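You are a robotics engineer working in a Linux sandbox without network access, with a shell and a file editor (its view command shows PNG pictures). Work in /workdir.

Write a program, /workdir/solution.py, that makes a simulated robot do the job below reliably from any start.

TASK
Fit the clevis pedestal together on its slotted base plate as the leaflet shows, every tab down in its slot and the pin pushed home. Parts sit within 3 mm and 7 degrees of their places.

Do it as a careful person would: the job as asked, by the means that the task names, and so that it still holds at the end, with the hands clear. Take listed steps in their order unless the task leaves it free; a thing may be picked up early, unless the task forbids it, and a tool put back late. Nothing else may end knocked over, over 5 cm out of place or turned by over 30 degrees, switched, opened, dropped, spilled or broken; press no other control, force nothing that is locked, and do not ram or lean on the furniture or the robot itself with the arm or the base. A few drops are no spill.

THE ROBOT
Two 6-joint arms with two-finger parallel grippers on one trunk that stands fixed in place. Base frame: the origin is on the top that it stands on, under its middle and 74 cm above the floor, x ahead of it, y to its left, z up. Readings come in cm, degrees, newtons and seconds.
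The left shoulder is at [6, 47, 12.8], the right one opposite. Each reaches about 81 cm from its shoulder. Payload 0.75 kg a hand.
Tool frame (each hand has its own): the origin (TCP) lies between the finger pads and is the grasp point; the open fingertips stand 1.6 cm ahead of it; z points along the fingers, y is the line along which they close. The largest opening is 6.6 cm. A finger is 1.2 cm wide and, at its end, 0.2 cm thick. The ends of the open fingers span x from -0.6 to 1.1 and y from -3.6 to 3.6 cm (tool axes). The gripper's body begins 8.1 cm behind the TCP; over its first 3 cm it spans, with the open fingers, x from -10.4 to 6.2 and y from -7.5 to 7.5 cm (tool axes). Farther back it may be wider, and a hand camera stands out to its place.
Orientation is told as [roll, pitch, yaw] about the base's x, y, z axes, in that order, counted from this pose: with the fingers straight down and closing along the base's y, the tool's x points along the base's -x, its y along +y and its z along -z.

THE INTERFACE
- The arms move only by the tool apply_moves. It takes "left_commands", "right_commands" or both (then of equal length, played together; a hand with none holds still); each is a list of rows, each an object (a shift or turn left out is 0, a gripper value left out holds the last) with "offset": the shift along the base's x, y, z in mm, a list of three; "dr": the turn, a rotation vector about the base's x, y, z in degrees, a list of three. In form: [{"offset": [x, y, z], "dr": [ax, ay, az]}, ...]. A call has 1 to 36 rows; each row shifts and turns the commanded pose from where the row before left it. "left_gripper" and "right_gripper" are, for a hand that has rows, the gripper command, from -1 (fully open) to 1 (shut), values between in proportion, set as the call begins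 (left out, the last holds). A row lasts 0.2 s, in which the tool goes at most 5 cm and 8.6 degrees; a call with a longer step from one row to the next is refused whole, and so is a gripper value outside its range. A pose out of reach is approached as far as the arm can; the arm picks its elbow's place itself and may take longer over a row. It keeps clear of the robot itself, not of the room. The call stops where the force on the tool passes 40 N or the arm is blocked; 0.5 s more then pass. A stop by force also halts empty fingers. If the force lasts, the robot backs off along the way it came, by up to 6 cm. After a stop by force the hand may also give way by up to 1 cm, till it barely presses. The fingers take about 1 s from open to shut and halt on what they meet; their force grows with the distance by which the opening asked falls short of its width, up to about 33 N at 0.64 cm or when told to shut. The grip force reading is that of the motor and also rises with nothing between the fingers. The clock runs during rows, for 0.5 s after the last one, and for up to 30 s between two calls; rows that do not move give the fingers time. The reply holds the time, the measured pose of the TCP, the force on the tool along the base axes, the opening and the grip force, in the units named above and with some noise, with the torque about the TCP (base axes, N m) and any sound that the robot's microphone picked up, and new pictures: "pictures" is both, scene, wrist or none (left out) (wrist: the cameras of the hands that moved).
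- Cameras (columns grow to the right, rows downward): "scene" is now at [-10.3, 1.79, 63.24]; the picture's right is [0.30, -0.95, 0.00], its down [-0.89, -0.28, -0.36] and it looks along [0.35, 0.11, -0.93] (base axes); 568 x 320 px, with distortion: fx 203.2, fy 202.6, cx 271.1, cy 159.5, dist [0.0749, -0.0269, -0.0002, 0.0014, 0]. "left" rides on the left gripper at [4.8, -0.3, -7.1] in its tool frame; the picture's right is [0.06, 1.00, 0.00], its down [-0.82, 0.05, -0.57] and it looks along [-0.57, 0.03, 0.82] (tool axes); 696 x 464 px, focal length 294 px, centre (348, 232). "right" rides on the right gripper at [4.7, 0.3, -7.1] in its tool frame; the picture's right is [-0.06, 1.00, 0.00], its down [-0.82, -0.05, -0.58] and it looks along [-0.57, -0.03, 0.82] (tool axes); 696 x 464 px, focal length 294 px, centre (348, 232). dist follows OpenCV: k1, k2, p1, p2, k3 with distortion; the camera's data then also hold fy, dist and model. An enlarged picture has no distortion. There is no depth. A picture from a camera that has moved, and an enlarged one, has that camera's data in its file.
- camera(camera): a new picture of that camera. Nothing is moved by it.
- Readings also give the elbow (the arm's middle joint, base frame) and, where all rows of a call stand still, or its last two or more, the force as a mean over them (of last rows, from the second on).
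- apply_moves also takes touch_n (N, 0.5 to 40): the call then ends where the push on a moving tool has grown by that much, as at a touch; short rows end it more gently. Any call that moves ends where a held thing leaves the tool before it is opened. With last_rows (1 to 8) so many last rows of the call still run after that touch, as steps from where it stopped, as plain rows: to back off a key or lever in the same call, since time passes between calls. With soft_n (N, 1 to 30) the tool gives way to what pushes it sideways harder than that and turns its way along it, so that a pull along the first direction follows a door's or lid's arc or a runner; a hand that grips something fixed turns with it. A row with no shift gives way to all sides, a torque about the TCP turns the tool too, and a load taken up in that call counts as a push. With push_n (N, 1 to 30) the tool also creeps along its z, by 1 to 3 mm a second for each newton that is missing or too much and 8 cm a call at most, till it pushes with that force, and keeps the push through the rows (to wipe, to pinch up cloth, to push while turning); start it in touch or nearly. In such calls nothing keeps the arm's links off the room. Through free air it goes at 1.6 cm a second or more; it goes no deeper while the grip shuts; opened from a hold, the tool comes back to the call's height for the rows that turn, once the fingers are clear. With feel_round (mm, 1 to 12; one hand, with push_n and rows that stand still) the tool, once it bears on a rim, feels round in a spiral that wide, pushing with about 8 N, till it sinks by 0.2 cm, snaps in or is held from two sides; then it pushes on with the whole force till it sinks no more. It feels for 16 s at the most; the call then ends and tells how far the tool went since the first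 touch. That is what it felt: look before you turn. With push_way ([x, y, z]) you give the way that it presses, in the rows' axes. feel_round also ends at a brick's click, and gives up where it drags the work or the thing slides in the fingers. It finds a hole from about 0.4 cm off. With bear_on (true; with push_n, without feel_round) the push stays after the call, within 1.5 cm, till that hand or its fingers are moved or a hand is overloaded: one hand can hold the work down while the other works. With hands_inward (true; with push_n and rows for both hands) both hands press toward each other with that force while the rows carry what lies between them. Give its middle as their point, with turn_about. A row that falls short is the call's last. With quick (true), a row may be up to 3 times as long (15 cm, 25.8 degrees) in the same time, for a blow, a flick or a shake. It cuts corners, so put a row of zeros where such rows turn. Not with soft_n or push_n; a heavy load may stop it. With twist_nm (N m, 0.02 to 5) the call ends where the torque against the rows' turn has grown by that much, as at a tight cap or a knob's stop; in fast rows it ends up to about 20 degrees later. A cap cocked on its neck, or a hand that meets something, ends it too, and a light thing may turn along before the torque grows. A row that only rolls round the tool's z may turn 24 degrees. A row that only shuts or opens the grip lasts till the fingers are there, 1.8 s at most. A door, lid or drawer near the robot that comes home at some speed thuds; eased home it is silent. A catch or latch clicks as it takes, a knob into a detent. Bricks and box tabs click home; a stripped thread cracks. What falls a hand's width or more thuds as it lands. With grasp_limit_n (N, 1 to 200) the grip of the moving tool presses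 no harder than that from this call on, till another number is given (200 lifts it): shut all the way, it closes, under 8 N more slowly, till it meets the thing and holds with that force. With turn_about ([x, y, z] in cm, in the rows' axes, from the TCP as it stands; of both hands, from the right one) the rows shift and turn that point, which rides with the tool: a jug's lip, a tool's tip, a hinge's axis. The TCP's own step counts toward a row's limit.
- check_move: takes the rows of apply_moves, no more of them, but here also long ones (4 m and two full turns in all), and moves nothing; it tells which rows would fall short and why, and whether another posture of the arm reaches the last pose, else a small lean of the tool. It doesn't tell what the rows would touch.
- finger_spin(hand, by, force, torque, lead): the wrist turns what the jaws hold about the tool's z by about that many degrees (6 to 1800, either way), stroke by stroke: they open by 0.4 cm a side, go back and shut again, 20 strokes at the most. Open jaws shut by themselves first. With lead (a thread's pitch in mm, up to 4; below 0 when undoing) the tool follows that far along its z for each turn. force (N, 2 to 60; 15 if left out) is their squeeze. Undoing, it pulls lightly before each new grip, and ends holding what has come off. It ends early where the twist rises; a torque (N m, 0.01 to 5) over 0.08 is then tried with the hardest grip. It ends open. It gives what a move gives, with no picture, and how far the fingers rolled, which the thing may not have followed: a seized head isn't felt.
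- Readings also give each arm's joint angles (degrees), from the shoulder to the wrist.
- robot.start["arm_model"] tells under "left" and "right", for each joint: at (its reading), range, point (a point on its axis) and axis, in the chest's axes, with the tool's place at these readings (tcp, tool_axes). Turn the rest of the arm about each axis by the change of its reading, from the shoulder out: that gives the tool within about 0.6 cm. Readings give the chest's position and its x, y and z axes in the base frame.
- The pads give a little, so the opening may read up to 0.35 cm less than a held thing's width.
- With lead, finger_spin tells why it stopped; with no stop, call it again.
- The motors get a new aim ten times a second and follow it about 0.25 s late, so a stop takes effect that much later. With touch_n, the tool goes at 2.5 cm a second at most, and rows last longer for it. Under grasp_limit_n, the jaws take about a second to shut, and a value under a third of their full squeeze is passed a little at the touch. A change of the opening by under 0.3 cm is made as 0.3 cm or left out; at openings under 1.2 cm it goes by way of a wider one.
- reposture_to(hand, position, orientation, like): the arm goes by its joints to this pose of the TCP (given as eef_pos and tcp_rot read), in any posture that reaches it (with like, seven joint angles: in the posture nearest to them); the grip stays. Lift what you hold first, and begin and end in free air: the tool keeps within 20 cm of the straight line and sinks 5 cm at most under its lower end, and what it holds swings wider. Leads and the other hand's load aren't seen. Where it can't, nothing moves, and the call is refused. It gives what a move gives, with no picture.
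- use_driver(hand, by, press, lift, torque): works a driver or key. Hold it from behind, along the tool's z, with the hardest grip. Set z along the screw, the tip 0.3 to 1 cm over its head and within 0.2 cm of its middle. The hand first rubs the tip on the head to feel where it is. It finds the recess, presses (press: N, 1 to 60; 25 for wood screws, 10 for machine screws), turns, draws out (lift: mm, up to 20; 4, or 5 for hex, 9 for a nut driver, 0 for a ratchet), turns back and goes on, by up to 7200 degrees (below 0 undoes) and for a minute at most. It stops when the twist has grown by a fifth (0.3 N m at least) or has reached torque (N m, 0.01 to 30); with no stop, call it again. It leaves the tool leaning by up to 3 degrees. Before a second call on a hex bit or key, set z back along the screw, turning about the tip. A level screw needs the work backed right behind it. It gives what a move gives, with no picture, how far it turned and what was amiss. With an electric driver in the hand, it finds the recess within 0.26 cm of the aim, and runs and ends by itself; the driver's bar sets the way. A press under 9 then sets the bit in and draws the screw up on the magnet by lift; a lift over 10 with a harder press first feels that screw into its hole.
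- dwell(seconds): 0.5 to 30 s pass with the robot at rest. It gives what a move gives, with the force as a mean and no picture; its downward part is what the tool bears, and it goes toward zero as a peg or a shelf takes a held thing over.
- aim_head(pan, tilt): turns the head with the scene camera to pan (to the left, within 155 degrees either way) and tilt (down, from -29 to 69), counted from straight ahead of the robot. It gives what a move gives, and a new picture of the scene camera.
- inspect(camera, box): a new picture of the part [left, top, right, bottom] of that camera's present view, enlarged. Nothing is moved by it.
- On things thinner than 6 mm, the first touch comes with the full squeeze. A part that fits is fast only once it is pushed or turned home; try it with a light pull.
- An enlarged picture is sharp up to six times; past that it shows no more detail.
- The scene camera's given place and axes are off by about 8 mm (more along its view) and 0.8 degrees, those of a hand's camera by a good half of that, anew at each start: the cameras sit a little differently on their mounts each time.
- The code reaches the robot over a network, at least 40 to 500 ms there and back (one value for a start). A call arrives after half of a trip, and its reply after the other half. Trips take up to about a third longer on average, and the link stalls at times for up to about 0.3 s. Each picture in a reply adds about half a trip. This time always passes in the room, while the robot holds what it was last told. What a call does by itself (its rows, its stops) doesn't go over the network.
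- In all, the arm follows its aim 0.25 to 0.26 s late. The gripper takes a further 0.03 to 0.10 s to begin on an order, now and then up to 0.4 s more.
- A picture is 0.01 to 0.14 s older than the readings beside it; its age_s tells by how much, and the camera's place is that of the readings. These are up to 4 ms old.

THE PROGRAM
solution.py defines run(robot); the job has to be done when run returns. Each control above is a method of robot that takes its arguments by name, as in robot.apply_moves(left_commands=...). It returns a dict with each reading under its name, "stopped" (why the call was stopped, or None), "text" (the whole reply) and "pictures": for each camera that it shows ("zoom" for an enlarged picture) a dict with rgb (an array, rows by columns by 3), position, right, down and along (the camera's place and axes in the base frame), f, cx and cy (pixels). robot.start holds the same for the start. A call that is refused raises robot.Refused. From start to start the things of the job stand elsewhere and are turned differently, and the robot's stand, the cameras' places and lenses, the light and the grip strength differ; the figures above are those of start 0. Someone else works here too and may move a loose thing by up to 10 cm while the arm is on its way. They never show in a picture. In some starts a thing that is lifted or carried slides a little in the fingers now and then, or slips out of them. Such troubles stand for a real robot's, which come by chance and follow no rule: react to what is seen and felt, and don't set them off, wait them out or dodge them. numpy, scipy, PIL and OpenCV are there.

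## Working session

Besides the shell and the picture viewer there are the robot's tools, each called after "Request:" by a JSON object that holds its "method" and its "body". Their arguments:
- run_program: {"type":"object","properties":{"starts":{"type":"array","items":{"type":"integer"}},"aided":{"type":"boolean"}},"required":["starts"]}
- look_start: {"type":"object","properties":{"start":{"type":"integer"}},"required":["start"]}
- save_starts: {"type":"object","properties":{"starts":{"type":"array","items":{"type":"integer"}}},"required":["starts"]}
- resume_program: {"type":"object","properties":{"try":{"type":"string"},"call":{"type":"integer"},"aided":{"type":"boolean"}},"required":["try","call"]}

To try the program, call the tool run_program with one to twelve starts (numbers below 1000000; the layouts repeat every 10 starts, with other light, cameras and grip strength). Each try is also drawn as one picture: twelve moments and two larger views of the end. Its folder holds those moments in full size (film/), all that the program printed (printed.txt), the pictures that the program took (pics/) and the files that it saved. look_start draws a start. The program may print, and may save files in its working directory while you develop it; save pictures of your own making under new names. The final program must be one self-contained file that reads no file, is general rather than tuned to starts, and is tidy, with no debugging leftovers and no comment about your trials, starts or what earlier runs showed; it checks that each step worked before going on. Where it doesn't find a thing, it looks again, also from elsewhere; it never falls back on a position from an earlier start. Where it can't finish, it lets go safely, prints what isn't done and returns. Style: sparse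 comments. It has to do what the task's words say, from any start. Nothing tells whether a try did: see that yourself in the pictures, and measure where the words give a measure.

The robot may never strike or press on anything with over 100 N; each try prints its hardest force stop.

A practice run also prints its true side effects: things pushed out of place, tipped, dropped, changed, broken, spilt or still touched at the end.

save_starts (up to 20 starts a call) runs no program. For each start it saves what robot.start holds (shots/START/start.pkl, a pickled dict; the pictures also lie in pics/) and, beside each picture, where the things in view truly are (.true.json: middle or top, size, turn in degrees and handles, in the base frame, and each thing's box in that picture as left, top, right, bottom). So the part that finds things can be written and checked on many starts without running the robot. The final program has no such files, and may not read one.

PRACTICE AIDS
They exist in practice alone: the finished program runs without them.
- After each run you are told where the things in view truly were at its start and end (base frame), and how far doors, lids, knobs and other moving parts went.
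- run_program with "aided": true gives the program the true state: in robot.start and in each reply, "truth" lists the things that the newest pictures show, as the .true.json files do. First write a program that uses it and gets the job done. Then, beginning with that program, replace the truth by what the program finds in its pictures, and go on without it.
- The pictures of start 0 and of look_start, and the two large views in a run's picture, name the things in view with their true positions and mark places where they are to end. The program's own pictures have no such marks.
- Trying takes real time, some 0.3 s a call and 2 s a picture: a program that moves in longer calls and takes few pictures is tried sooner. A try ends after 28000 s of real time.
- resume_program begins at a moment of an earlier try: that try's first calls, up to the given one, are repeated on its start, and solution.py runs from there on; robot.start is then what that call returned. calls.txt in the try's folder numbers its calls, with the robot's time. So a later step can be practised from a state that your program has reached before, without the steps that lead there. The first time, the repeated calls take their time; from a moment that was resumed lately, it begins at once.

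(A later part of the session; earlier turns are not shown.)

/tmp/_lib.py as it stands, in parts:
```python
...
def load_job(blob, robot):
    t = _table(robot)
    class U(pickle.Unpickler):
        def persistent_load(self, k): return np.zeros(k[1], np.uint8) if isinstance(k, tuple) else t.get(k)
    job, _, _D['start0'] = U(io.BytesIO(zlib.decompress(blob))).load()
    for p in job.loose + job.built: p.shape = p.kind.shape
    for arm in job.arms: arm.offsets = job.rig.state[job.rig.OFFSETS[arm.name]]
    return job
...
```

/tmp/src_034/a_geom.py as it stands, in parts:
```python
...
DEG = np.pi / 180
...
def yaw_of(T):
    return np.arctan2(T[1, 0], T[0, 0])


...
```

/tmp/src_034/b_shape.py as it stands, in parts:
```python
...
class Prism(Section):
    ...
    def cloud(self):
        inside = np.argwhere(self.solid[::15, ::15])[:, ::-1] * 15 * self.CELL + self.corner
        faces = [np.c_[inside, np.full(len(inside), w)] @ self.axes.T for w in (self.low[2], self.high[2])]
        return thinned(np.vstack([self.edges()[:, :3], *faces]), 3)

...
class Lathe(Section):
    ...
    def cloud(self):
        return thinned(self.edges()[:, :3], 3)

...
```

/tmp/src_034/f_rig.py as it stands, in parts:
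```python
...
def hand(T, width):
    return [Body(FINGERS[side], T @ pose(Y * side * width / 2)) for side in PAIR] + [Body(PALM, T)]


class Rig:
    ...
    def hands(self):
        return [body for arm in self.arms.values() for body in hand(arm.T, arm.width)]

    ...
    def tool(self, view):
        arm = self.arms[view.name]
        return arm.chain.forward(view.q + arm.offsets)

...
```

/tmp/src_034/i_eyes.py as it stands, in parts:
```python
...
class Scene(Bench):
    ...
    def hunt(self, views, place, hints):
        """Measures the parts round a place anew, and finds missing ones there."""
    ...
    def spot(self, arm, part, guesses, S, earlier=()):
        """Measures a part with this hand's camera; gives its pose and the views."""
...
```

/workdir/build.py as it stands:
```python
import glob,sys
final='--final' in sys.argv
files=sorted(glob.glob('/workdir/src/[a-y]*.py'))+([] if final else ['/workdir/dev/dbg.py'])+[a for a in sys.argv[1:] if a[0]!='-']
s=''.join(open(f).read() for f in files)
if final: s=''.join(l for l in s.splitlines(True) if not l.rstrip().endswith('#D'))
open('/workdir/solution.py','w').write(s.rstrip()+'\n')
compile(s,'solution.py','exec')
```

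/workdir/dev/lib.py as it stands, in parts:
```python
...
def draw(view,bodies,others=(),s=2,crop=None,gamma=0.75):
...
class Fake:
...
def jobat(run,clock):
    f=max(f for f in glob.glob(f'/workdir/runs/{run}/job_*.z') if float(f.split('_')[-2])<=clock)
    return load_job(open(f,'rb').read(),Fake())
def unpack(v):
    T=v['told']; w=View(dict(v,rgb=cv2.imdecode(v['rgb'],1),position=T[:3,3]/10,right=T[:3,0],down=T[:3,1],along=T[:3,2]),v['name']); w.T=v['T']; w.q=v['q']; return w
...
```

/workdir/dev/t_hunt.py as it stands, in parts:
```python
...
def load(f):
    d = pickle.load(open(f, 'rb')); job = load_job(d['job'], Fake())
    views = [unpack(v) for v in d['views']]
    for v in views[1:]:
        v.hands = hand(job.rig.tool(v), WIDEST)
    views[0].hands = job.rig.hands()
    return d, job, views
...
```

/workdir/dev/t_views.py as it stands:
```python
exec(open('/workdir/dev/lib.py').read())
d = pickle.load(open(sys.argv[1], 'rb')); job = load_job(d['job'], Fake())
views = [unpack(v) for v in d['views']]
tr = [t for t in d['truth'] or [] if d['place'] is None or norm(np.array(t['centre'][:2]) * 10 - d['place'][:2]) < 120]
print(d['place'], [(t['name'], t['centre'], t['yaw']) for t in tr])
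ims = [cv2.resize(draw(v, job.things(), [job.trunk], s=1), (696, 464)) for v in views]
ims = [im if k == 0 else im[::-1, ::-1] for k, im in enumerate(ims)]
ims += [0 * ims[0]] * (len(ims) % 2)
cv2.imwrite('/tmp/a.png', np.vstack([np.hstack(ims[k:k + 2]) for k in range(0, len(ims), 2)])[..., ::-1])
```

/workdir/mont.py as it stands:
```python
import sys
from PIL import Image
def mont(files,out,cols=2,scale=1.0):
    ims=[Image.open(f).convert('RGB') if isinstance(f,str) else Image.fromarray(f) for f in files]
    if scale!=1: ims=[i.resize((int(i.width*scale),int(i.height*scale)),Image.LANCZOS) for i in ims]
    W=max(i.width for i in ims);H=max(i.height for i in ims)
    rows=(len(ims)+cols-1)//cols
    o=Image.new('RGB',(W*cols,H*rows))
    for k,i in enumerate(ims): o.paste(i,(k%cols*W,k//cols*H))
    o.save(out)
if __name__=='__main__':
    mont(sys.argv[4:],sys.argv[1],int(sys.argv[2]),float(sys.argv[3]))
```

Request:
{"method": "run_program", "body": {"starts": [110,111,112,113,114,115,116,117,118,119]}}

```text
start 110: the program ran to its end; ended at 1252 s after 954 calls; force stops 0; side effects: none; picture: runs/035_start110/film.png
truly, at the start (base frame, cm): slotted base plate middle [18.2, -0.8, 0.3], turned 61.0 degrees; long web middle [14.0, -18.0, 3.7], turned -180.0 degrees; end gusset middle [6.0, 17.7, 3.1], turned 180.0 degrees; clevis lug middle [6.0, 26.8, 3.2], turned -180.0 degrees; long web middle [14.0, -22.5, 3.7], turned -180.0 degrees; end gusset middle [6.0, 22.2, 3.1], turned 180.0 degrees; clevis lug middle [6.0, 31.3, 3.2], turned -180.0 degrees; cross web middle [14.0, -27.0, 3.4], turned -180.0 degrees; cross web middle [14.0, -31.5, 3.4], turned -180.0 degrees; cross web middle [14.0, -36.0, 3.4], turned -180.0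 degrees; threaded boss middle [31.6, 7.6, 1.0], turned 75.0 degrees; threaded boss middle [24.7, 23.0, 1.0], turned 62.0 degrees; threaded boss middle [31.2, 27.1, 1.0], turned 91.0 degrees; threaded boss middle [21.1, 41.0, 1.0], turned 56.0 degrees; top plate middle [15.0, 21.5, 2.1], turned 90.0 degrees; clevis pin middle [15.0, 34.0, 2.2], turned 90.0 degrees
truly, at the end (base frame, cm): slotted base plate middle [18.2, -0.8, 0.3], turned 61.0 degrees; long web middle [19.7, -1.6, 3.1], turned -119.0 degrees; end gusset middle [21.4, 5.2, 2.5], turned 61.0 degrees; clevis lug middle [18.8, 0.3, 8.2], turned -29.0 degrees; long web middle [16.6, 0.1, 3.1], turned -119.0 degrees; end gusset middle [14.8, -6.7, 2.5], turned -119.0 degrees; clevis lug middle [17.6, -1.9, 8.2], turned -29.0 degrees; cross web middle [16.0, -4.7, 2.8], turned -29.0 degrees; cross web middle [18.2, -0.8, 2.8], turned -29.0 degrees; cross web middle [20.3, 3.2, 2.8], turned -29.0 degrees; threaded boss middle [17.8, 8.4, 1.1], turned 62.0 degrees; threaded boss middle [26.1, 3.7, 1.1], turned 124.0 degrees; threaded boss middle [10.2, -5.2, 1.1], turned -19.0 degrees; threaded boss middle [18.5, -9.9, 1.1], turned 141.0 degrees; top plate middle [18.2, -0.8, 5.9], turned 61.0 degrees; clevis pin middle [18.4, -0.4, 8.7], turned 61.0 degrees
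The pedestal is fitted together.

start 111: the program ran to its end; ended at 1375 s after 1028 calls; force stops 0; side effects: none; picture: runs/035_start111/film.png
truly, at the start (base frame, cm): slotted base plate middle [13.9, -2.4, 0.3], turned 82.0 degrees; long web middle [14.0, -18.0, 3.7], turned -180.0 degrees; end gusset middle [6.0, 17.7, 3.1], turned 180.0 degrees; clevis lug middle [6.0, 26.8, 3.2], turned -180.0 degrees; long web middle [14.0, -22.5, 3.7], turned -180.0 degrees; end gusset middle [6.0, 22.2, 3.1], turned 180.0 degrees; clevis lug middle [6.0, 31.3, 3.2], turned -180.0 degrees; cross web middle [14.0, -27.0, 3.4], turned -180.0 degrees; cross web middle [14.0, -31.5, 3.4], turned -180.0 degrees; cross web middle [14.0, -36.0, 3.4], turned -180.0 degrees; threaded boss middle [31.3, 18.1, 1.0], turned 98.0 degrees; threaded boss middle [22.6, 19.0, 1.0], turned 89.0 degrees; threaded boss middle [26.2, 26.4, 1.0], turned 114.0 degrees; threaded boss middle [20.1, 39.8, 1.0], turned 91.0 degrees; top plate middle [15.0, 21.5, 2.1], turned 90.0 degrees; clevis pin middle [15.0, 34.0, 2.2], turned 90.0 degrees
truly, at the end (base frame, cm): slotted base plate middle [13.9, -2.4, 0.3], turned 82.0 degrees; long web middle [12.1, -2.1, 3.1], turned -98.0 degrees; end gusset middle [14.8, 4.3, 2.5], turned 82.0 degrees; clevis lug middle [14.1, -1.1, 8.2], turned -7.0 degrees; long web middle [15.7, -2.6, 3.1], turned -98.0 degrees; end gusset middle [12.9, -9.1, 2.5], turned -98.0 degrees; clevis lug middle [13.7, -3.7, 8.2], turned -8.0 degrees; cross web middle [13.3, -6.9, 2.8], turned 172.0 degrees; cross web middle [13.9, -2.4, 2.8], turned 172.0 degrees; cross web middle [14.5, 2.1, 2.8], turned 172.0 degrees; threaded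 boss middle [10.2, 5.9, 1.1], turned 69.0 degrees; threaded boss middle [19.7, 4.6, 1.1], turned 15.0 degrees; threaded boss middle [17.6, -10.8, 1.1], turned 102.0 degrees; threaded boss middle [8.0, -9.5, 1.1], turned 144.0 degrees; top plate middle [13.9, -2.4, 5.9], turned 82.0 degrees; clevis pin middle [13.9, -1.9, 8.7], turned 82.0 degrees
The pedestal is fitted together.

start 112: the program ran to its end; ended at 1273 s after 1049 calls; force stops 0; side effects: none; picture: runs/035_start112/film.png
truly, at the start (base frame, cm): slotted base plate middle [14.3, -4.5, 0.3], turned 88.0 degrees; long web middle [14.0, -18.0, 3.7], turned -180.0 degrees; end gusset middle [6.0, 17.7, 3.1], turned 180.0 degrees; clevis lug middle [6.0, 26.8, 3.2], turned -180.0 degrees; long web middle [14.0, -22.5, 3.7], turned -180.0 degrees; end gusset middle [6.0, 22.2, 3.1], turned 180.0 degrees; clevis lug middle [6.0, 31.3, 3.2], turned -180.0 degrees; cross web middle [14.0, -27.0, 3.4], turned -180.0 degrees; cross web middle [14.0, -31.5, 3.4], turned -180.0 degrees; cross web middle [14.0, -36.0, 3.4], turned -180.0 degrees; threaded boss middle [19.2, 8.7, 1.0], turned 89.0 degrees; threaded boss middle [26.5, 10.7, 1.0], turned 106.0 degrees; threaded boss middle [31.9, 19.2, 1.0], turned 102.0 degrees; threaded boss middle [25.5, 25.7, 1.0], turned 127.0 degrees; top plate middle [13.2, 22.1, 2.1], turned 89.0 degrees; clevis pin middle [15.0, 34.0, 2.2], turned 90.0 degrees
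truly, at the end (base frame, cm): slotted base plate middle [14.1, -4.8, 0.3], turned 87.0 degrees; long web middle [12.3, -4.7, 3.1], turned -93.0 degrees; end gusset middle [14.5, 2.1, 2.5], turned 87.0 degrees; clevis lug middle [14.2, -3.5, 8.2], turned 177.0 degrees; long web middle [15.9, -4.9, 3.1], turned -93.0 degrees; end gusset middle [13.7, -11.5, 2.5], turned -92.0 degrees; clevis lug middle [14.1, -6.1, 8.2], turned -3.0 degrees; cross web middle [13.9, -9.2, 2.8], turned 177.0 degrees; cross web middle [14.1, -4.7, 2.8], turned 177.0 degrees; cross web middle [14.4, -0.3, 2.8], turned 177.0 degrees; threaded boss middle [19.4, 2.8, 1.1], turned 42.0 degrees; threaded boss middle [9.8, 3.3, 1.1], turned 119.0 degrees; threaded boss middle [8.9, -12.3, 1.1], turned 17.0 degrees; threaded boss middle [18.5, -12.9, 1.1], turned 99.0 degrees; top plate middle [14.2, -4.8, 5.9], turned 87.0 degrees; clevis pin middle [14.2, -4.3, 8.7], turned 87.0 degrees
The pedestal is fitted together.

start 113: the program ran to its end; ended at 1157 s after 749 calls; force stops 0; side effects: none; picture: runs/035_start113/film.png
truly, at the start (base frame, cm): slotted base plate middle [14.4, 0.1, 0.3], turned 82.0 degrees; long web middle [14.0, -18.0, 3.7], turned -180.0 degrees; end gusset middle [6.0, 17.7, 3.1], turned -180.0 degrees; clevis lug middle [6.0, 26.8, 3.2], turned -180.0 degrees; long web middle [14.0, -22.5, 3.7], turned -180.0 degrees; end gusset middle [6.0, 22.2, 3.1], turned -180.0 degrees; clevis lug middle [6.0, 31.3, 3.2], turned -180.0 degrees; cross web middle [14.0, -27.0, 3.4], turned -180.0 degrees; cross web middle [14.0, -31.5, 3.4], turned -180.0 degrees; cross web middle [14.0, -36.0, 3.4], turned -180.0 degrees; threaded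 boss middle [24.8, 14.4, 1.0], turned 91.0 degrees; threaded boss middle [28.2, 21.5, 1.0], turned 101.0 degrees; threaded boss middle [28.6, 26.0, 1.0], turned 109.0 degrees; threaded boss middle [31.2, 31.8, 1.0], turned 77.0 degrees; top plate middle [14.6, 21.9, 2.1], turned 92.0 degrees; clevis pin middle [14.9, 34.0, 2.2], turned 90.0 degrees
truly, at the end (base frame, cm): slotted base plate middle [14.4, 0.2, 0.3], turned 81.0 degrees; long web middle [12.7, 0.4, 3.1], turned -98.0 degrees; end gusset middle [15.4, 6.9, 2.5], turned 82.0 degrees; clevis lug middle [14.7, 1.4, 8.2], turned -8.0 degrees; long web middle [16.2, -0.1, 3.1], turned -98.0 degrees; end gusset middle [13.4, -6.6, 2.5], turned -98.0 degrees; clevis lug middle [14.3, -1.1, 8.2], turned -8.0 degrees; cross web middle [13.8, -4.3, 2.8], turned 172.0 degrees; cross web middle [14.5, 0.2, 2.8], turned 172.0 degrees; cross web middle [15.1, 4.6, 2.8], turned 172.0 degrees; threaded boss middle [10.9, 8.6, 1.1], turned 73.0 degrees; threaded boss middle [20.3, 7.2, 1.1], turned 17.0 degrees; threaded boss middle [18.0, -8.2, 1.1], turned -16.0 degrees; threaded boss middle [8.6, -6.9, 1.1], turned -56.0 degrees; top plate middle [14.5, 0.1, 5.9], turned 82.0 degrees; clevis pin middle [14.6, 0.7, 8.7], turned 82.0 degrees
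Setback: stopped in row 13 (left hand): the held thing left the tool; the commanded pose is now the measured one
The pedestal is fitted together.

start 114: the program ran to its end; ended at 1102 s after 673 calls; force stops 0; side effects: none; picture: runs/035_start114/film.png
truly, at the start (base frame, cm): slotted base plate middle [18.1, -0.6, 0.3], turned 84.0 degrees; long web middle [14.0, -18.0, 3.7], turned -180.0 degrees; end gusset middle [6.0, 17.7, 3.1], turned 180.0 degrees; clevis lug middle [6.0, 26.8, 3.2], turned -180.0 degrees; long web middle [14.0, -22.5, 3.7], turned -180.0 degrees; end gusset middle [6.0, 22.2, 3.1], turned 180.0 degrees; clevis lug middle [6.0, 31.3, 3.2], turned -180.0 degrees; cross web middle [14.0, -27.0, 3.4], turned -180.0 degrees; cross web middle [14.0, -31.5, 3.4], turned -180.0 degrees; cross web middle [14.0, -36.0, 3.4], turned -180.0 degrees; threaded boss middle [29.7, 12.1, 1.0], turned 87.0 degrees; threaded boss middle [30.8, 22.3, 1.0], turned 58.0 degrees; threaded boss middle [24.1, 21.7, 1.0], turned 127.0 degrees; threaded boss middle [25.2, 29.2, 1.0], turned 76.0 degrees; top plate middle [15.0, 21.5, 2.1], turned 90.0 degrees; clevis pin middle [15.0, 34.0, 2.2], turned 90.0 degrees
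truly, at the end (base frame, cm): slotted base plate middle [18.1, -0.6, 0.3], turned 84.0 degrees; long web middle [16.3, -0.4, 3.1], turned -96.0 degrees; end gusset middle [18.9, 6.1, 2.5], turned 83.0 degrees; clevis lug middle [18.2, 0.7, 8.2], turned -6.0 degrees; long web middle [19.9, -0.8, 3.1], turned -96.0 degrees; end gusset middle [17.3, -7.4, 2.5], turned -96.0 degrees; clevis lug middle [17.9, -1.9, 8.2], turned -6.0 degrees; cross web middle [17.6, -5.1, 2.8], turned 174.0 degrees; cross web middle [18.1, -0.7, 2.8], turned 173.0 degrees; cross web middle [18.6, 3.8, 2.8], turned 174.0 degrees; threaded boss middle [14.2, 7.7, 1.1], turned 70.0 degrees; threaded boss middle [12.4, -7.8, 1.1], turned 1.0 degrees; threaded boss middle [23.8, 6.5, 1.1], turned 52.0 degrees; threaded boss middle [22.0, -9.0, 1.1], turned 33.0 degrees; top plate middle [18.1, -0.6, 5.9], turned 84.0 degrees; clevis pin middle [18.1, -0.1, 8.7], turned 84.0 degrees
The pedestal is fitted together.

start 115: the program ran to its end; ended at 1219 s after 667 calls; force stops 0; side effects: none; picture: runs/035_start115/film.png
truly, at the start (base frame, cm): slotted base plate middle [15.5, 1.6, 0.3], turned 82.0 degrees; long web middle [14.0, -18.0, 3.7], turned -180.0 degrees; end gusset middle [6.0, 17.7, 3.1], turned 180.0 degrees; clevis lug middle [6.0, 26.8, 3.2], turned -180.0 degrees; long web middle [14.0, -22.5, 3.7], turned -180.0 degrees; end gusset middle [6.0, 22.2, 3.1], turned 180.0 degrees; clevis lug middle [6.0, 31.3, 3.2], turned -180.0 degrees; cross web middle [14.0, -27.0, 3.4], turned -180.0 degrees; cross web middle [14.0, -31.5, 3.4], turned -180.0 degrees; cross web middle [14.0, -36.0, 3.4], turned -180.0 degrees; threaded boss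 middle [27.3, 9.1, 1.0], turned 116.0 degrees; threaded boss middle [23.1, 24.0, 1.0], turned 65.0 degrees; threaded boss middle [29.7, 22.9, 1.0], turned 54.0 degrees; threaded boss middle [22.9, 30.9, 1.0], turned 98.0 degrees; top plate middle [13.2, 22.0, 2.1], turned 90.0 degrees; clevis pin middle [15.0, 34.0, 2.2], turned 90.0 degrees
truly, at the end (base frame, cm): slotted base plate middle [15.5, 1.6, 0.3], turned 82.0 degrees; long web middle [13.7, 1.9, 3.1], turned -98.0 degrees; end gusset middle [16.3, 8.3, 2.5], turned 83.0 degrees; clevis lug middle [15.6, 2.9, 8.2], turned -7.0 degrees; long web middle [17.3, 1.4, 3.1], turned -98.0 degrees; end gusset middle [14.5, -5.1, 2.5], turned -97.0 degrees; clevis lug middle [15.3, 0.3, 8.2], turned -7.0 degrees; cross web middle [14.9, -2.8, 2.8], turned 173.0 degrees; cross web middle [15.5, 1.6, 2.8], turned 172.0 degrees; cross web middle [16.0, 6.1, 2.8], turned -7.0 degrees; threaded boss middle [11.7, 10.0, 1.1], turned 116.0 degrees; threaded boss middle [21.3, 8.7, 1.1], turned -9.0 degrees; threaded boss middle [19.2, -6.8, 1.1], turned 52.0 degrees; threaded boss middle [9.7, -5.5, 1.1], turned -7.0 degrees; top plate middle [15.5, 1.6, 5.9], turned 82.0 degrees; clevis pin middle [15.5, 2.1, 8.7], turned 82.0 degrees
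Setback: stopped in row 8 (left hand): the held thing left the tool; the commanded pose is now the measured one
The pedestal is fitted together.

start 116: the program ran to its end; ended at 1829 s after 749 calls; force stops 14, the hardest at 50 N; side effects: none; picture: runs/035_start116/film.png
truly, at the start (base frame, cm): slotted base plate middle [16.2, -2.0, 0.3], turned 96.0 degrees; long web middle [19.0, -18.0, 3.7], turned -180.0 degrees; end gusset middle [11.0, 17.7, 3.1], turned 180.0 degrees; clevis lug middle [11.0, 26.8, 3.2], turned -180.0 degrees; long web middle [19.0, -22.5, 3.7], turned -180.0 degrees; end gusset middle [11.0, 22.2, 3.1], turned 180.0 degrees; clevis lug middle [11.0, 31.3, 3.2], turned -180.0 degrees; cross web middle [19.0, -27.0, 3.4], turned -180.0 degrees; cross web middle [19.0, -31.5, 3.4], turned -180.0 degrees; cross web middle [19.0, -36.0, 3.4], turned -180.0 degrees; threaded boss middle [29.0, 12.3, 1.0], turned 107.0 degrees; threaded boss middle [29.8, 18.7, 1.0], turned 68.0 degrees; threaded boss middle [28.1, 26.9, 1.0], turned 76.0 degrees; threaded boss middle [25.1, 41.1, 1.0], turned 122.0 degrees; top plate middle [20.0, 21.5, 2.1], turned 90.0 degrees; clevis pin middle [20.0, 34.0, 2.2], turned 90.0 degrees
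truly, at the end (base frame, cm): slotted base plate middle [16.0, -2.1, 0.3], turned 96.0 degrees; long web middle [14.2, -2.2, 3.1], turned -84.0 degrees; end gusset middle [11.0, 17.7, 3.1], turned 180.0 degrees; clevis lug middle [11.0, 26.8, 3.2], turned -180.0 degrees; long web middle [17.8, -1.8, 3.1], turned -84.0 degrees; end gusset middle [11.0, 22.2, 3.1], turned 180.0 degrees; clevis lug middle [11.0, 31.3, 3.2], turned -180.0 degrees; cross web middle [18.8, -23.3, 2.3], turned 180.0 degrees; cross web middle [16.4, -6.5, 2.8], turned -174.0 degrees; cross web middle [16.0, -2.0, 2.8], turned -174.0 degrees; threaded boss middle [29.0, 12.3, 1.0], turned 107.0 degrees; threaded boss middle [29.8, 18.7, 1.0], turned 68.0 degrees; threaded boss middle [28.1, 26.9, 1.0], turned 76.0 degrees; threaded boss middle [25.1, 41.1, 1.0], turned 122.0 degrees; top plate middle [20.0, 21.5, 2.1], turned 90.0 degrees; clevis pin middle [20.0, 34.0, 2.2], turned 90.0 degrees
 at 45 N (the readings are from after the stop); the commanded pose is now the measured one
Setback: the fingers missed the cross web
Setback: the fingers missed the cross web
Setback: stopped in row 5 (right hand): the force on the tool passed its limit at 43 N (the readings are from after the stop); the commanded pose is now the measured one
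Setback: no grip suits the cross web
Setback: stopped in row 5 (right hand): the force on the tool passed its limit at 42 N (the readings are from after the stop); the commanded pose is now the measured one
Setback: stopped in row 5 (right hand): the force on the tool passed its limit at 42 N (the readings are from after the stop); the commanded pose is now the measured one
Setback: stopped in row 5 (right hand): the force on the tool passed its limit at 40 N (the readings are from after the stop); the commanded pose is now the measured one
Setback: stopped in row 5 (right hand): the force on the tool passed its limit at 42 N (the readings are from after the stop); the commanded pose is now the measured one
Setback: stopped in row 5 (right hand): the force on the tool passed its limit at 42 N (the readings are from after the stop); the commanded pose is now the measured one
Setback: no grip suits the cross web
Setback: stopped in row 4 (right hand): the force on the tool passed its limit at 43 N (the readings are from after the stop); the commanded pose is now the measured one
Setback: stopped in row 4 (right hand): the force on the tool passed its limit at 48 N (the readings are from after the stop); the commanded pose is now the measured one
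Setback: stopped in row 5 (right hand): the force on the tool passed its limit at 43 N (the readings are from after the stop); the commanded pose is now the measured one
Setback: stopped in row 5 (right hand): the force on the tool passed its limit at 42 N (the readings are from after the stop); the commanded pose is now the measured one
Setback: stopped in row 5 (right hand): the force on the tool passed its limit at 42 N (the readings are from after the stop); the commanded pose is now the measured one
Setback: no grip suits the cross web
Setback: stopped in row 4 (right hand): the force on the tool passed its limit at 50 N (the readings are from after the stop); the commanded pose is now the measured one
Not done: 1 x cross web not fitted, 2 x end gusset not fitted, 4 x threaded boss not fitted, 1 x top plate not fitted, 2 x clevis lug not fitted, 1 x clevis pin not fitted.

start 117: the program ran to its end; ended at 1140 s after 660 calls; force stops 0; side effects: none; picture: runs/035_start117/film.png
truly, at the start (base frame, cm): slotted base plate middle [16.5, -0.9, 0.3], turned 75.0 degrees; long web middle [14.0, -18.0, 3.7], turned -180.0 degrees; end gusset middle [6.0, 17.7, 3.1], turned -180.0 degrees; clevis lug middle [6.0, 26.8, 3.2], turned -180.0 degrees; long web middle [14.0, -22.5, 3.7], turned -180.0 degrees; end gusset middle [6.0, 22.2, 3.1], turned -180.0 degrees; clevis lug middle [6.0, 31.3, 3.2], turned -180.0 degrees; cross web middle [14.0, -27.0, 3.4], turned -180.0 degrees; cross web middle [14.0, -31.5, 3.4], turned -180.0 degrees; cross web middle [14.0, -36.0, 3.4], turned -180.0 degrees; threaded boss middle [30.4, 12.4, 1.0], turned 82.0 degrees; threaded boss middle [31.4, 17.4, 1.0], turned 102.0 degrees; threaded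 boss middle [31.3, 23.4, 1.0], turned 67.0 degrees; threaded boss middle [23.5, 26.5, 1.0], turned 73.0 degrees; top plate middle [14.8, 21.9, 2.1], turned 90.0 degrees; clevis pin middle [14.9, 34.0, 2.2], turned 90.0 degrees
truly, at the end (base frame, cm): slotted base plate middle [16.5, -0.9, 0.3], turned 75.0 degrees; long web middle [18.3, -1.3, 3.1], turned -105.0 degrees; end gusset middle [18.3, 5.7, 2.5], turned 75.0 degrees; clevis lug middle [16.8, 0.4, 8.2], turned -15.0 degrees; long web middle [14.8, -0.4, 3.1], turned -105.0 degrees; end gusset middle [14.7, -7.4, 2.5], turned -105.0 degrees; clevis lug middle [16.2, -2.1, 8.2], turned -15.0 degrees; cross web middle [15.3, -5.2, 2.8], turned -16.0 degrees; cross web middle [16.5, -0.9, 2.8], turned -15.0 degrees; cross web middle [17.7, 3.4, 2.8], turned -15.0 degrees; threaded boss middle [13.9, 7.9, 1.1], turned 64.0 degrees; threaded boss middle [23.2, 5.4, 1.1], turned 22.0 degrees; threaded boss middle [19.1, -9.7, 1.1], turned 27.0 degrees; threaded boss middle [9.8, -7.1, 1.1], turned -27.0 degrees; top plate middle [16.5, -0.8, 5.9], turned 75.0 degrees; clevis pin middle [16.6, -0.3, 8.7], turned 75.0 degrees
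The pedestal is fitted together.

start 118: the program ran to its end; ended at 1045 s after 706 calls; force stops 0; side effects: none; picture: runs/035_start118/film.png
truly, at the start (base frame, cm): slotted base plate middle [17.3, -2.3, 0.3], turned 90.0 degrees; long web middle [14.0, -18.0, 3.7], turned -180.0 degrees; end gusset middle [6.0, 17.7, 3.1], turned 180.0 degrees; clevis lug middle [6.0, 26.8, 3.2], turned -180.0 degrees; long web middle [14.0, -22.5, 3.7], turned -180.0 degrees; end gusset middle [6.0, 22.2, 3.1], turned 180.0 degrees; clevis lug middle [6.0, 31.3, 3.2], turned -180.0 degrees; cross web middle [14.0, -27.0, 3.4], turned -180.0 degrees; cross web middle [14.0, -31.5, 3.4], turned -180.0 degrees; cross web middle [14.0, -36.0, 3.4], turned -180.0 degrees; threaded boss middle [27.9, 9.4, 1.0], turned 68.0 degrees; threaded boss middle [30.4, 19.2, 1.0], turned 70.0 degrees; threaded boss middle [25.0, 23.6, 1.0], turned 84.0 degrees; threaded boss middle [25.5, 35.1, 1.0], turned 118.0 degrees; top plate middle [13.6, 21.7, 2.1], turned 84.0 degrees; clevis pin middle [15.0, 34.0, 2.2], turned 90.0 degrees
truly, at the end (base frame, cm): slotted base plate middle [17.3, -2.3, 0.3], turned 90.0 degrees; long web middle [15.5, -2.3, 3.1], turned -91.0 degrees; end gusset middle [17.4, 4.5, 2.5], turned 90.0 degrees; clevis lug middle [17.3, -1.0, 8.2], turned -1.0 degrees; long web middle [19.1, -2.3, 3.1], turned -90.0 degrees; end gusset middle [17.2, -9.1, 2.5], turned -91.0 degrees; clevis lug middle [17.3, -3.6, 8.2], turned -1.0 degrees; cross web middle [17.3, -6.8, 2.8], turned 180.0 degrees; cross web middle [17.3, -2.3, 2.8], turned 180.0 degrees; cross web middle [17.3, 2.2, 2.8], turned 179.0 degrees; threaded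 boss middle [12.5, 5.5, 1.1], turned 69.0 degrees; threaded boss middle [22.2, 5.5, 1.1], turned 2.0 degrees; threaded boss middle [12.4, -10.1, 1.1], turned 29.0 degrees; threaded boss middle [22.0, -10.2, 1.1], turned 107.0 degrees; top plate middle [17.3, -2.3, 5.9], turned 89.0 degrees; clevis pin middle [17.3, -1.8, 8.7], turned 90.0 degrees
The pedestal is fitted together.

start 119: the program ran to its end; ended at 1027 s after 608 calls; force stops 0; side effects: none; picture: runs/035_start119/film.png
truly, at the start (base frame, cm): slotted base plate middle [17.5, -1.3, 0.3], turned 76.0 degrees; long web middle [19.0, -18.0, 3.7], turned -180.0 degrees; end gusset middle [11.0, 17.7, 3.1], turned 180.0 degrees; clevis lug middle [11.0, 26.8, 3.2], turned -180.0 degrees; long web middle [19.0, -22.5, 3.7], turned -180.0 degrees; end gusset middle [11.0, 22.2, 3.1], turned 180.0 degrees; clevis lug middle [11.0, 31.3, 3.2], turned -180.0 degrees; cross web middle [19.0, -27.0, 3.4], turned -180.0 degrees; cross web middle [19.0, -31.5, 3.4], turned -180.0 degrees; cross web middle [19.0, -36.0, 3.4], turned -180.0 degrees; threaded boss middle [30.0, 17.4, 1.0], turned 71.0 degrees; threaded boss middle [34.5, 18.1, 1.0], turned 130.0 degrees; threaded boss middle [27.4, 26.9, 1.0], turned 85.0 degrees; threaded boss middle [28.8, 40.4, 1.0], turned 53.0 degrees; top plate middle [20.0, 21.5, 2.1], turned 90.0 degrees; clevis pin middle [20.0, 34.0, 2.2], turned 90.0 degrees
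truly, at the end (base frame, cm): slotted base plate middle [17.5, -1.3, 0.3], turned 76.0 degrees; long web middle [15.7, -0.8, 3.1], turned -105.0 degrees; end gusset middle [19.2, 5.3, 2.5], turned 76.0 degrees; clevis lug middle [17.8, 0.0, 8.2], turned 166.0 degrees; long web middle [19.2, -1.7, 3.1], turned -105.0 degrees; end gusset middle [15.8, -7.9, 2.5], turned -104.0 degrees; clevis lug middle [17.1, -2.5, 8.2], turned 166.0 degrees; cross web middle [16.4, -5.6, 2.8], turned 166.0 degrees; cross web middle [17.5, -1.3, 2.8], turned 166.0 degrees; cross web middle [18.6, 3.1, 2.8], turned 165.0 degrees; threaded boss middle [14.7, 7.5, 1.1], turned 48.0 degrees; threaded boss middle [24.1, 5.0, 1.1], turned 30.0 degrees; threaded boss middle [10.9, -7.6, 1.1], turned 25.0 degrees; threaded boss middle [20.2, -10.1, 1.1], turned 9.0 degrees; top plate middle [17.5, -1.3, 5.9], turned 75.0 degrees; clevis pin middle [17.6, -0.8, 8.7], turned 76.0 degrees
The pedestal is fitted together.
```

```bash
cd /workdir; grep -E "==|TROUBLE|UNSEATED|DOUBT|GONE|hunt|grasp|spot" runs/035_start116/log.txt | sed 's/ (the readings.*//; s/; the commanded.*//; s/  */ /g' | cut -c1-175 | awk '$1>180' | head -64; ls runs/035_start116/*hunt*
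```

```text
209 == cross web | r tip[ 2. 0. 33.] at[ 195. -269. 60.] z[-0. 0. -1.] face-0 | r tip[ 2. 0. 33.] at[171. -66. 55.] z[ 0. 0. -1.] face6 True
222 spot 0.78 241 [ 0.8 -1.28 -0.41 0.37 0.23 179.8 ] [ 0. -0. -0.01]
226 spot 0.96 165 [-0.12 0.03 0.02 0.09 0.18 0.03] [-0.09 0.02 0.15]
233 grasp right 4.4 33.4 [-0.67 -0.11 -0.78 -0.16 0.08 -0.17]
238 TROUBLE stopped in row 12 (right hand): the held thing left the tool
288 hunt cross web 822 0.61 [0.4 0.69 0.63 0.58 0.72] [ 193.01 -234.68 22.86] [-0.01 -0.98 0.18] 51
288 TROUBLE no grip suits the cross web 
322 == cross web | r tip[-8. -1. 25.] at[ 209. -231. 37.] z[-0.35 0.12 -0.93] face11 | r tip[-8. -1. 25.] at[311. -11. 71.] z[ 0. 0.71 -0.71] face-0 | l tip[33. 0. 15.] at[266
360 spot 0.82 301 [ 1.1 -0.65 -0.15 0.25 176.23 31.54] [ 0. -0. 0.01]
364 spot 0.81 266 [ 0.22 0.17 -0.34 1.01 0.39 0.07] [ 0.12 0.07 -0.13]
373 TROUBLE stopped in row 5 (right hand): the force on the tool passed its limit at 43 N
383 == cross web | r tip[ 2. 0. 33.] at[ 195. -315. 60.] z[-0.01 0. -1. ] face-0 | r tip[ 2. 0. 33.] at[171. -66. 55.] z[ 0. 0. -1.] face6 True
392 spot 0.83 244 [ 1.57 -0.74 0.21 0.55 0.33 179.96] [-0. -0. -0.]
396 spot 0.96 165 [-0.41 0.23 0.17 0.11 0.08 -0.02] [-0.22 0.07 -0.31]
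403 grasp right 4.4 32.6 [ 0.55 -0.02 0.13 0.1 0.01 -0.3 ]
442 == cross web | r tip[ 2. 0. 33.] at[ 195. -359. 60.] z[-0. 0. -1.] face-0 | r tip[ 2. 0. 33.] at[167. -21. 55.] z[ 0. 0. -1.] face6 True
452 spot 0.80 246 [ 1.11 -0.96 0.28 -0.36 -0.21 0.03] [ 0. -0. -0.01]
455 spot 0.95 161 [-0.11 -0.08 -0.11 0.06 0.04 -0.01] [-0.16 -0.02 0.26]
467 grasp right 4.4 33.1 [ 0.13 -0.44 -0.61 -0.06 -0.17 -0.27]
507 == cross web | r tip[ 0. 2. 25.] at[ 197. -233. 37.] z[ 0. 0.19 -0.98] face-0 | r tip[ 0. 2. 25.] at[303. -82. 68.] z[ 0. 0.71 -0.71] face-5 | l tip[33. 0. 15.] at[263. -6
545 spot 0.74 301 [ 0.33 -0.31 0.21 -0.33 -176.97 -32.58] [ 0.01 -0.04 -0.1 ]
549 spot 0.84 282 [-0.21 0.18 -0.28 0.75 0.16 0.1 ] [-0.08 0.08 -0.13]
556 TROUBLE stopped in row 4 (right hand): the force on the tool passed its limit at 45 N
558 == cross web | r tip[ 0. 2. 25.] at[ 197. -233. 37.] z[-0. 0.18 -0.98] face-0 | r tip[ 0. 2. 25.] at[303. -82. 68.] z[ 0. 0.71 -0.71] face-5 | l tip[33. 0. 15.] at[263. -6
592 spot 0.73 303 [-0.03 0.09 0.16 -0.87 -0.24 -0.13] [ 0.01 -0.06 -0.12]
595 spot 0.82 278 [-0.16 0.07 0.35 0.84 0.22 0.11] [-0.04 -0.01 0.12]
605 grasp right 66.0 0.5 [-0.18 0.19 4.9 -0.02 0.16 -0.24]
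608 TROUBLE the fingers missed the cross web 
615 == cross web | r tip[25. -1. 25.] at[ 161. -234. 37.] z[ 0.34 0.22 -0.92] face-177 | r tip[25. -1. 25.] at[274. -89. 75.] z[-0. 0.72 -0.69] face-175 | l tip[ 2. 0. 33.] at
658 spot 0.82 264 [ 0.21 0.01 -0.35 -0.68 -176.89 -30.85] [ 0.03 -0.02 -0.13]
661 spot 0.85 236 [-0.24 0.3 -0.13 1.8 0. 0.11] [-0.09 0.16 -0.21]
678 grasp right 66.0 0.3 [ 1.78 -3.71 1.07 1.11 0.77 0.71]
682 TROUBLE the fingers missed the cross web 
693 == cross web | r tip[44. -2. 1.] at[ 151. -255. 33.] z[-0.01 0.19 -0.98] face59 | r tip[44. -2. 1.] at[258. -97. 52.] z[ 0. 0.71 -0.71] face51 | l tip[ 2. 0. 33.] at[300. 
731 spot 0.81 350 [ 0.03 -0.32 -0.15 -0.09 -0.53 0.03] [ 0. 0. -0.]
735 spot 0.79 184 [ 0.16 -0.17 0.32 -0.11 0.2 0.1 ] [0.09 0.03 0.01]
743 TROUBLE stopped in row 5 (right hand): the force on the tool passed its limit at 43 N
795 hunt cross web 575 0.46 [0.27 0.65 0.6 0.2 0.57] [ 192.46 -234.3 22.85] [-0. -0.98 0.18] 19
795 TROUBLE no grip suits the cross web 
828 == cross web | r tip[-8. -1. 25.] at[ 208. -231. 37.] z[-0.34 0.13 -0.93] face11 | r tip[-8. -1. 25.] at[311. -11. 71.] z[ 0. 0.71 -0.71] face-0 | l tip[33. 0. 15.] at[266
867 spot 0.82 304 [ 2.32 -1.27 -0.3 0.29 176.61 31.73] [ 0. -0. 0.01]
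870 spot 0.82 268 [-0.17 0.25 -0.45 1.15 0.53 0.11] [-0.13 0.1 -0.15]
880 TROUBLE stopped in row 5 (right hand): the force on the tool passed its limit at 42 N
890 == cross web | r tip[44. 2. 1.] at[ 237. -255. 33.] z[-0. 0.19 -0.98] face120 | r tip[44. 2. 1.] at[342. -22. 52.] z[ 0. 0.71 -0.71] face129 | l tip[ 2. 0. 33.] at[300. 20
930 spot 0.63 215 [ 0.12 -0.46 0.36 0.03 176.64 34.25] [ 0.03 -0.01 0.03]
934 spot 0.83 182 [ 0.05 0.15 -0.29 -0.02 -0.1 -0.2 ] [ 0.04 0.07 -0.14]
942 TROUBLE stopped in row 5 (right hand): the force on the tool passed its limit at 42 N
956 == cross web | r tip[44. 2. 1.] at[ 237. -255. 33.] z[ 0. 0.19 -0.98] face120 | r tip[44. 2. 1.] at[342. -22. 52.] z[ 0. 0.71 -0.71] face129 | l tip[ 2. 0. 33.] at[300. 20
997 spot 0.62 215 [-0.16 -0.3 0. 0.06 -0.03 0.14] [ 0.04 -0.02 0.05]
1000 spot 0.83 185 [-0.05 0.36 -0.02 -0.07 -0.01 -0.15] [-0.13 0.4 -0.24]
1008 TROUBLE stopped in row 5 (right hand): the force on the tool passed its limit at 40 N
1023 == cross web | r tip[44. 2. 1.] at[ 237. -255. 33.] z[ 0. 0.19 -0.98] face128 | r tip[44. 2. 1.] at[342. -22. 53.] z[ 0. 0.71 -0.71] face137 | l tip[ 2. 0. 33.] at[300. 2
1063 spot 0.75 224 [-0.01 0.06 0.06 0.03 0.01 0.07] [ 0. -0. 0.]
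1067 spot 0.84 216 [ 0.22 -0.02 -0. 0.03 -0.06 -0.03] [ 0.06 0.04 -0.06]
1072 TROUBLE stopped in row 5 (right hand): the force on the tool passed its limit at 42 N
1087 == cross web | r tip[44. 2. 1.] at[ 237. -255. 33.] z[ 0. 0.19 -0.98] face120 | r tip[44. 2. 1.] at[342. -22. 52.] z[ 0. 0.71 -0.71] face129 | l tip[ 2. 0. 33.] at[300. 2
1128 spot 0.61 204 [ 0.05 -0.41 0.12 -0. 0.36 0.23] [ 0.05 -0.01 0.03]
1131 spot 0.83 186 [-0.3 0.18 -0.03 -0.05 -0.15 -0.14] [-0.09 0.14 -0.04]
1137 TROUBLE stopped in row 5 (right hand): the force on the tool passed its limit at 42 N
1194 hunt cross web 627 0.46 [0.5 0.71 0.23 0.67 0.28] [ 191.86 -234.15 23.15] [-0. -0.98 0.18] 50
1194 TROUBLE no grip suits the cross web 
1228 == cross web | r tip[25. -1. 25.] at[ 163. -233. 39.] z[ 0.34 0.21 -0.92] face4 | r tip[25. -1. 25.] at[279. -13. 75.] z[-0. 0.72 -0.69] face5 | l tip[ 2. 0. 33.] at[300.
1267 spot 0.82 299 [ 1.87 -0.92 -0.21 0.4 177.02 31.76] [ 0. 0. -0.]
1270 spot 0.85 338 [-0.13 0. -0.56 0.26 0.09 0.12] [-0.14 -0.01 -0.09]
runs/035_start116/d0288_hunt.jpg
runs/035_start116/d0795_hunt.jpg
runs/035_start116/d1194_hunt.jpg
runs/035_start116/d1733_hunt.jpg
```

```bash
cd /workdir; ls runs/035_start116/*.pkl; python dev/t_views.py runs/035_start116/pan0288.pkl 2>&1 | tail -3; python - <<'E'
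import cv2,glob
print(sorted(glob.glob('/workdir/runs/035_start116/d0[3-7]*spot.jpg')))
E
```

```text
runs/035_start116/pan0060.pkl
runs/035_start116/pan0288.pkl
runs/035_start116/pan0795.pkl
runs/035_start116/pan1194.pkl
runs/035_start116/pan1576.pkl
runs/035_start116/pan1622.pkl
runs/035_start116/pan1668.pkl
runs/035_start116/pan1733.pkl
[ 180.21 -177.52    3.61] []
['/workdir/runs/035_start116/d0360_spot.jpg', '/workdir/runs/035_start116/d0364_spot.jpg', '/workdir/runs/035_start116/d0392_spot.jpg', '/workdir/runs/035_start116/d0396_spot.jpg', '/workdir/runs/035_start116/d0452_spot.jpg', '/workdir/runs/035_start116/d0455_spot.jpg', '/workdir/runs/035_start116/d0545_spot.jpg', '/workdir/runs/035_start116/d0549_spot.jpg', '/workdir/runs/035_start116/d0592_spot.jpg', '/workdir/runs/035_start116/d0595_spot.jpg', '/workdir/runs/035_start116/d0658_spot.jpg', '/workdir/runs/035_start116/d0661_spot.jpg', '/workdir/runs/035_start116/d0731_spot.jpg', '/workdir/runs/035_start116/d0735_spot.jpg']
```

View /workdir/runs/035_start116/d0288_hunt.jpg

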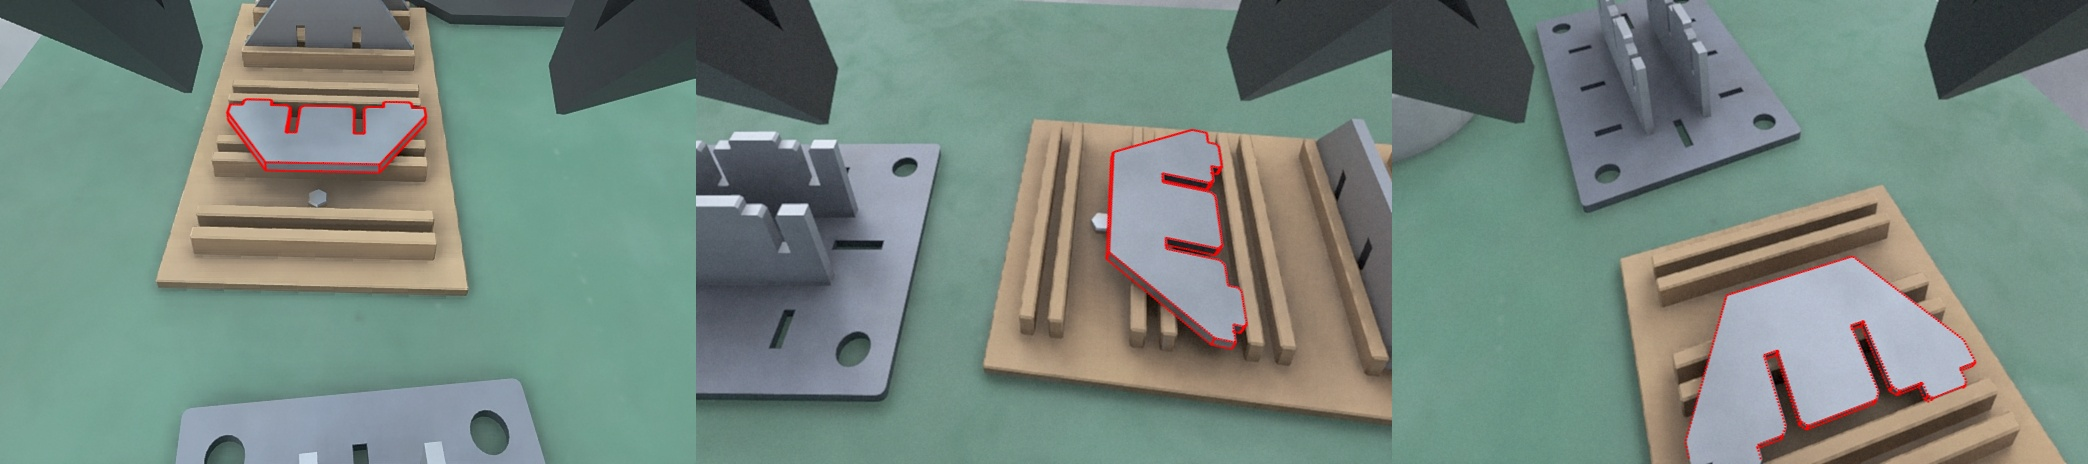

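```bash
cd /workdir; cat > /tmp/t.py <<'E'
exec(open('/workdir/dev/lib.py').read())
d = pickle.load(open('/workdir/runs/035_start116/pan0288.pkl', 'rb')); job = load_job(d['job'], Fake())
views = [unpack(v) for v in d['views']]
for v in views:
    if v.name!='scene': v.hands = hand(job.rig.tool(v), 66)
views[0].hands=job.rig.hands()
job.hunt(views,d['place'],[])
part=job.loose[-1]
for r in job.racks: print('rack',r.at, yaw_of(r.T)/DEG)
print('part',part.middle, part.cloud.min(0), part.cloud.max(0))
for t in (383,558,615,693,890):
    j=jobat('035_start116',t); p=[p for p in j.loose if p.stray][0]; print(t,p.middle,p.cloud.min(0))
ims=[draw(v,[part]+job.racks+job.boards,s=1.4)[::-1,::-1] for v in views[1:3]]
cv2.imwrite('/tmp/a.png',np.hstack([ims[0][:450,180:700],ims[1][100:550,380:]])[...,::-1])
E
python /tmp/t.py; awk '$1>=360 && $1<=383 || $1>=549 && $1<=558|| $1>=735 && $1<=750' runs/035_start116/log.txt | cut -c1-200
```

```text
rack [203.66 215.12  20.93] 90.01817281923888
rack [ 194.17 -224.21   11.54] 0.0031077621482259064
rack [ 193.95 -179.27   11.73] 0.05030361342500563
rack [ 194.32 -359.42   11.47] 179.8852737301154
rack [ 194.21 -269.3    11.46] -0.003193274875696191
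rack [ 194.34 -314.38   11.49] -0.06588611951023167
rack [113.56 312.84  11.43] 0.32264523784204935
rack [113.62 267.85  11.4 ] 179.8768069453895
rack [113.61 221.9   11.52] -179.85239304897752
rack [113.79 177.02  11.53] -179.81608851996313
rack [202.93 318.92  21.87] 89.85894486257789
part [ 193.11 -234.68   22.74] [ 137.67 -260.74   15.24] [ 247.71 -205.19   30.72]
383 [ 193.53 -235.21   22.64] [ 138.9  -261.25   15.18]
558 [ 194.44 -235.3    22.41] [ 139.02 -261.37   15.03]
615 [ 194.25 -235.14   22.92] [ 138.83 -261.22   15.57]
693 [ 193.48 -234.85   22.62] [ 138.78 -260.92   14.68]
890 [ 193.8  -235.38   22.41] [ 139.18 -261.4    14.88]
360   spot 0.82 301 [  1.1   -0.65  -0.15   0.25 176.23  31.54] [ 0.   -0.    0.01]
364   spot 0.81 266 [ 0.22  0.17 -0.34  1.01  0.39  0.07] [ 0.12  0.07 -0.13]
371     STOP apply_moves stopped in row 5 (right hand): the force on the tool passed its limit at 43 N (the readings are from after the stop); the commanded pose is now the measured one
373 TROUBLE stopped in row 5 (right hand): the force on the tool passed its limit at 43 N (the readings are from after the stop); the commanded pose is now the measured one 
376     way right [ 210. -235.   91.] [ 300. -300.  190.]
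383    register scene 0.76 253 [-0.   -0.01  0.02 -0.05 -0.25  0.01]
383 == cross web | r tip[ 2.  0. 33.] at[ 195. -315.   60.] z[-0.01  0.   -1.  ] face-0 | r tip[ 2.  0. 33.] at[171. -66.  55.] z[ 0.  0. -1.] face6 True
383     way right [ 196. -280.  120.]
549   spot 0.84 282 [-0.21  0.18 -0.28  0.75  0.16  0.1 ] [-0.08  0.08 -0.13]
555     STOP apply_moves stopped in row 4 (right hand): the force on the tool passed its limit at 45 N (the readings are from after the stop); the commanded pose is now the measured one
556 TROUBLE stopped in row 4 (right hand): the force on the tool passed its limit at 45 N (the readings are from after the stop); the commanded pose is now the measured one 
558 == cross web | r tip[ 0.  2. 25.] at[ 197. -233.   37.] z[-0.    0.18 -0.98] face-0 | r tip[ 0.  2. 25.] at[303. -82.  68.] z[ 0.    0.71 -0.71] face-5 | l tip[33.  0. 15.] at[263. -64.  66.] z[ 0
735   spot 0.79 184 [ 0.16 -0.17  0.32 -0.11  0.2   0.1 ] [0.09 0.03 0.01]
741     STOP apply_moves stopped in row 5 (right hand): the force on the tool passed its limit at 43 N (the readings are from after the stop); the commanded pose is now the measured one
743 TROUBLE stopped in row 5 (right hand): the force on the tool passed its limit at 43 N (the readings are from after the stop); the commanded pose is now the measured one 
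746     way right [ 151. -260.   75.] [ 300. -300.  190.]
```

View /tmp/a.png

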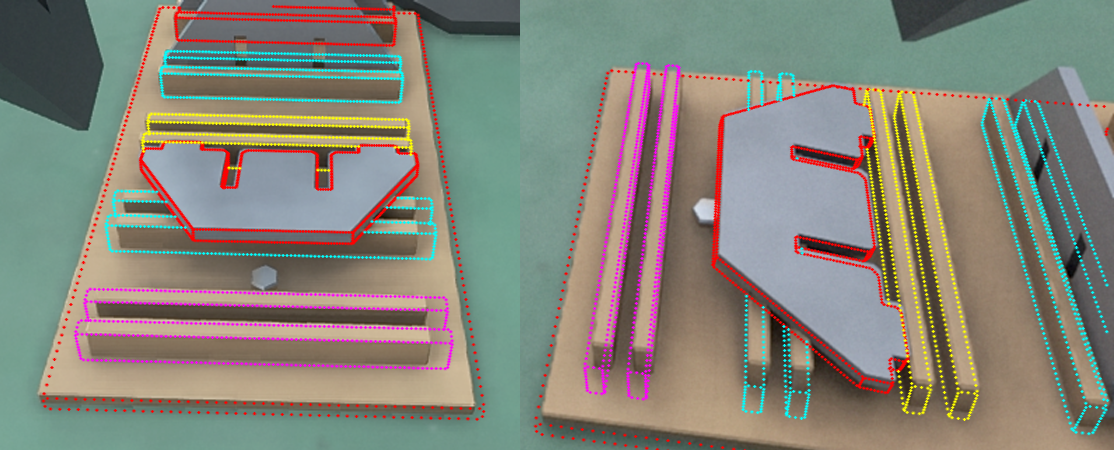

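```bash
cd /workdir; head -3 runs/035_start116/calls.txt | cut -c1-200; grep -nE " (36[3-9]|37[0-3])\.[0-9]" runs/035_start116/calls.txt | cut -c1-260; cat resume.py; ls runs/035_start116/job_0[2-6]*
```

```text
1 0.9 s reposture_to
2 4.3 s apply_moves
3 4.6 s camera
163:163 363.6 s apply_moves
164:164 363.8 s inspect
165:165 365.9 s apply_moves
166:166 367.7 s apply_moves
167:167 369.5 s apply_moves
168:168 371.3 s apply_moves
169:169 373.1 s apply_moves
"""resume.py RUNDIR CLOCK [extra file]: builds a solution that goes on from the saved job nearest before that clock."""
import glob,sys,base64,subprocess
d,clock=sys.argv[1],float(sys.argv[2])
f=max(f for f in glob.glob(f'/workdir/runs/{d}/job_*.z') if float(f.split('_')[-2])<=clock)
n=int(f.split('_')[-1][:-2])
extra=open(sys.argv[3]).read() if len(sys.argv)>3 else ''
open('/tmp/_res.py','w').write(f'''
_Job, _run = Job, run
def run(robot):
    global Job
    job = load_job(base64.b64decode({base64.b64encode(open(f,'rb').read())!r}), robot)
    job.link.readings = dict(job.link.readings, **robot.start); _D['n'] = {n}
    _Job.begin = lambda self: None
    _Job.__new__ = lambda cls, r: job
    _Job.__init__ = lambda self, r: None
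    _run(robot)
'''+extra)
subprocess.run(['python','/workdir/build.py','/tmp/_res.py']); print(f,'call',n)
runs/035_start116/job_0209_106.z
runs/035_start116/job_0238_117.z
runs/035_start116/job_0288_146.z
runs/035_start116/job_0373_169.z
runs/035_start116/job_0442_216.z
runs/035_start116/job_0507_257.z
runs/035_start116/job_0556_266.z
runs/035_start116/job_0608_279.z
runs/035_start116/job_0682_308.z
```

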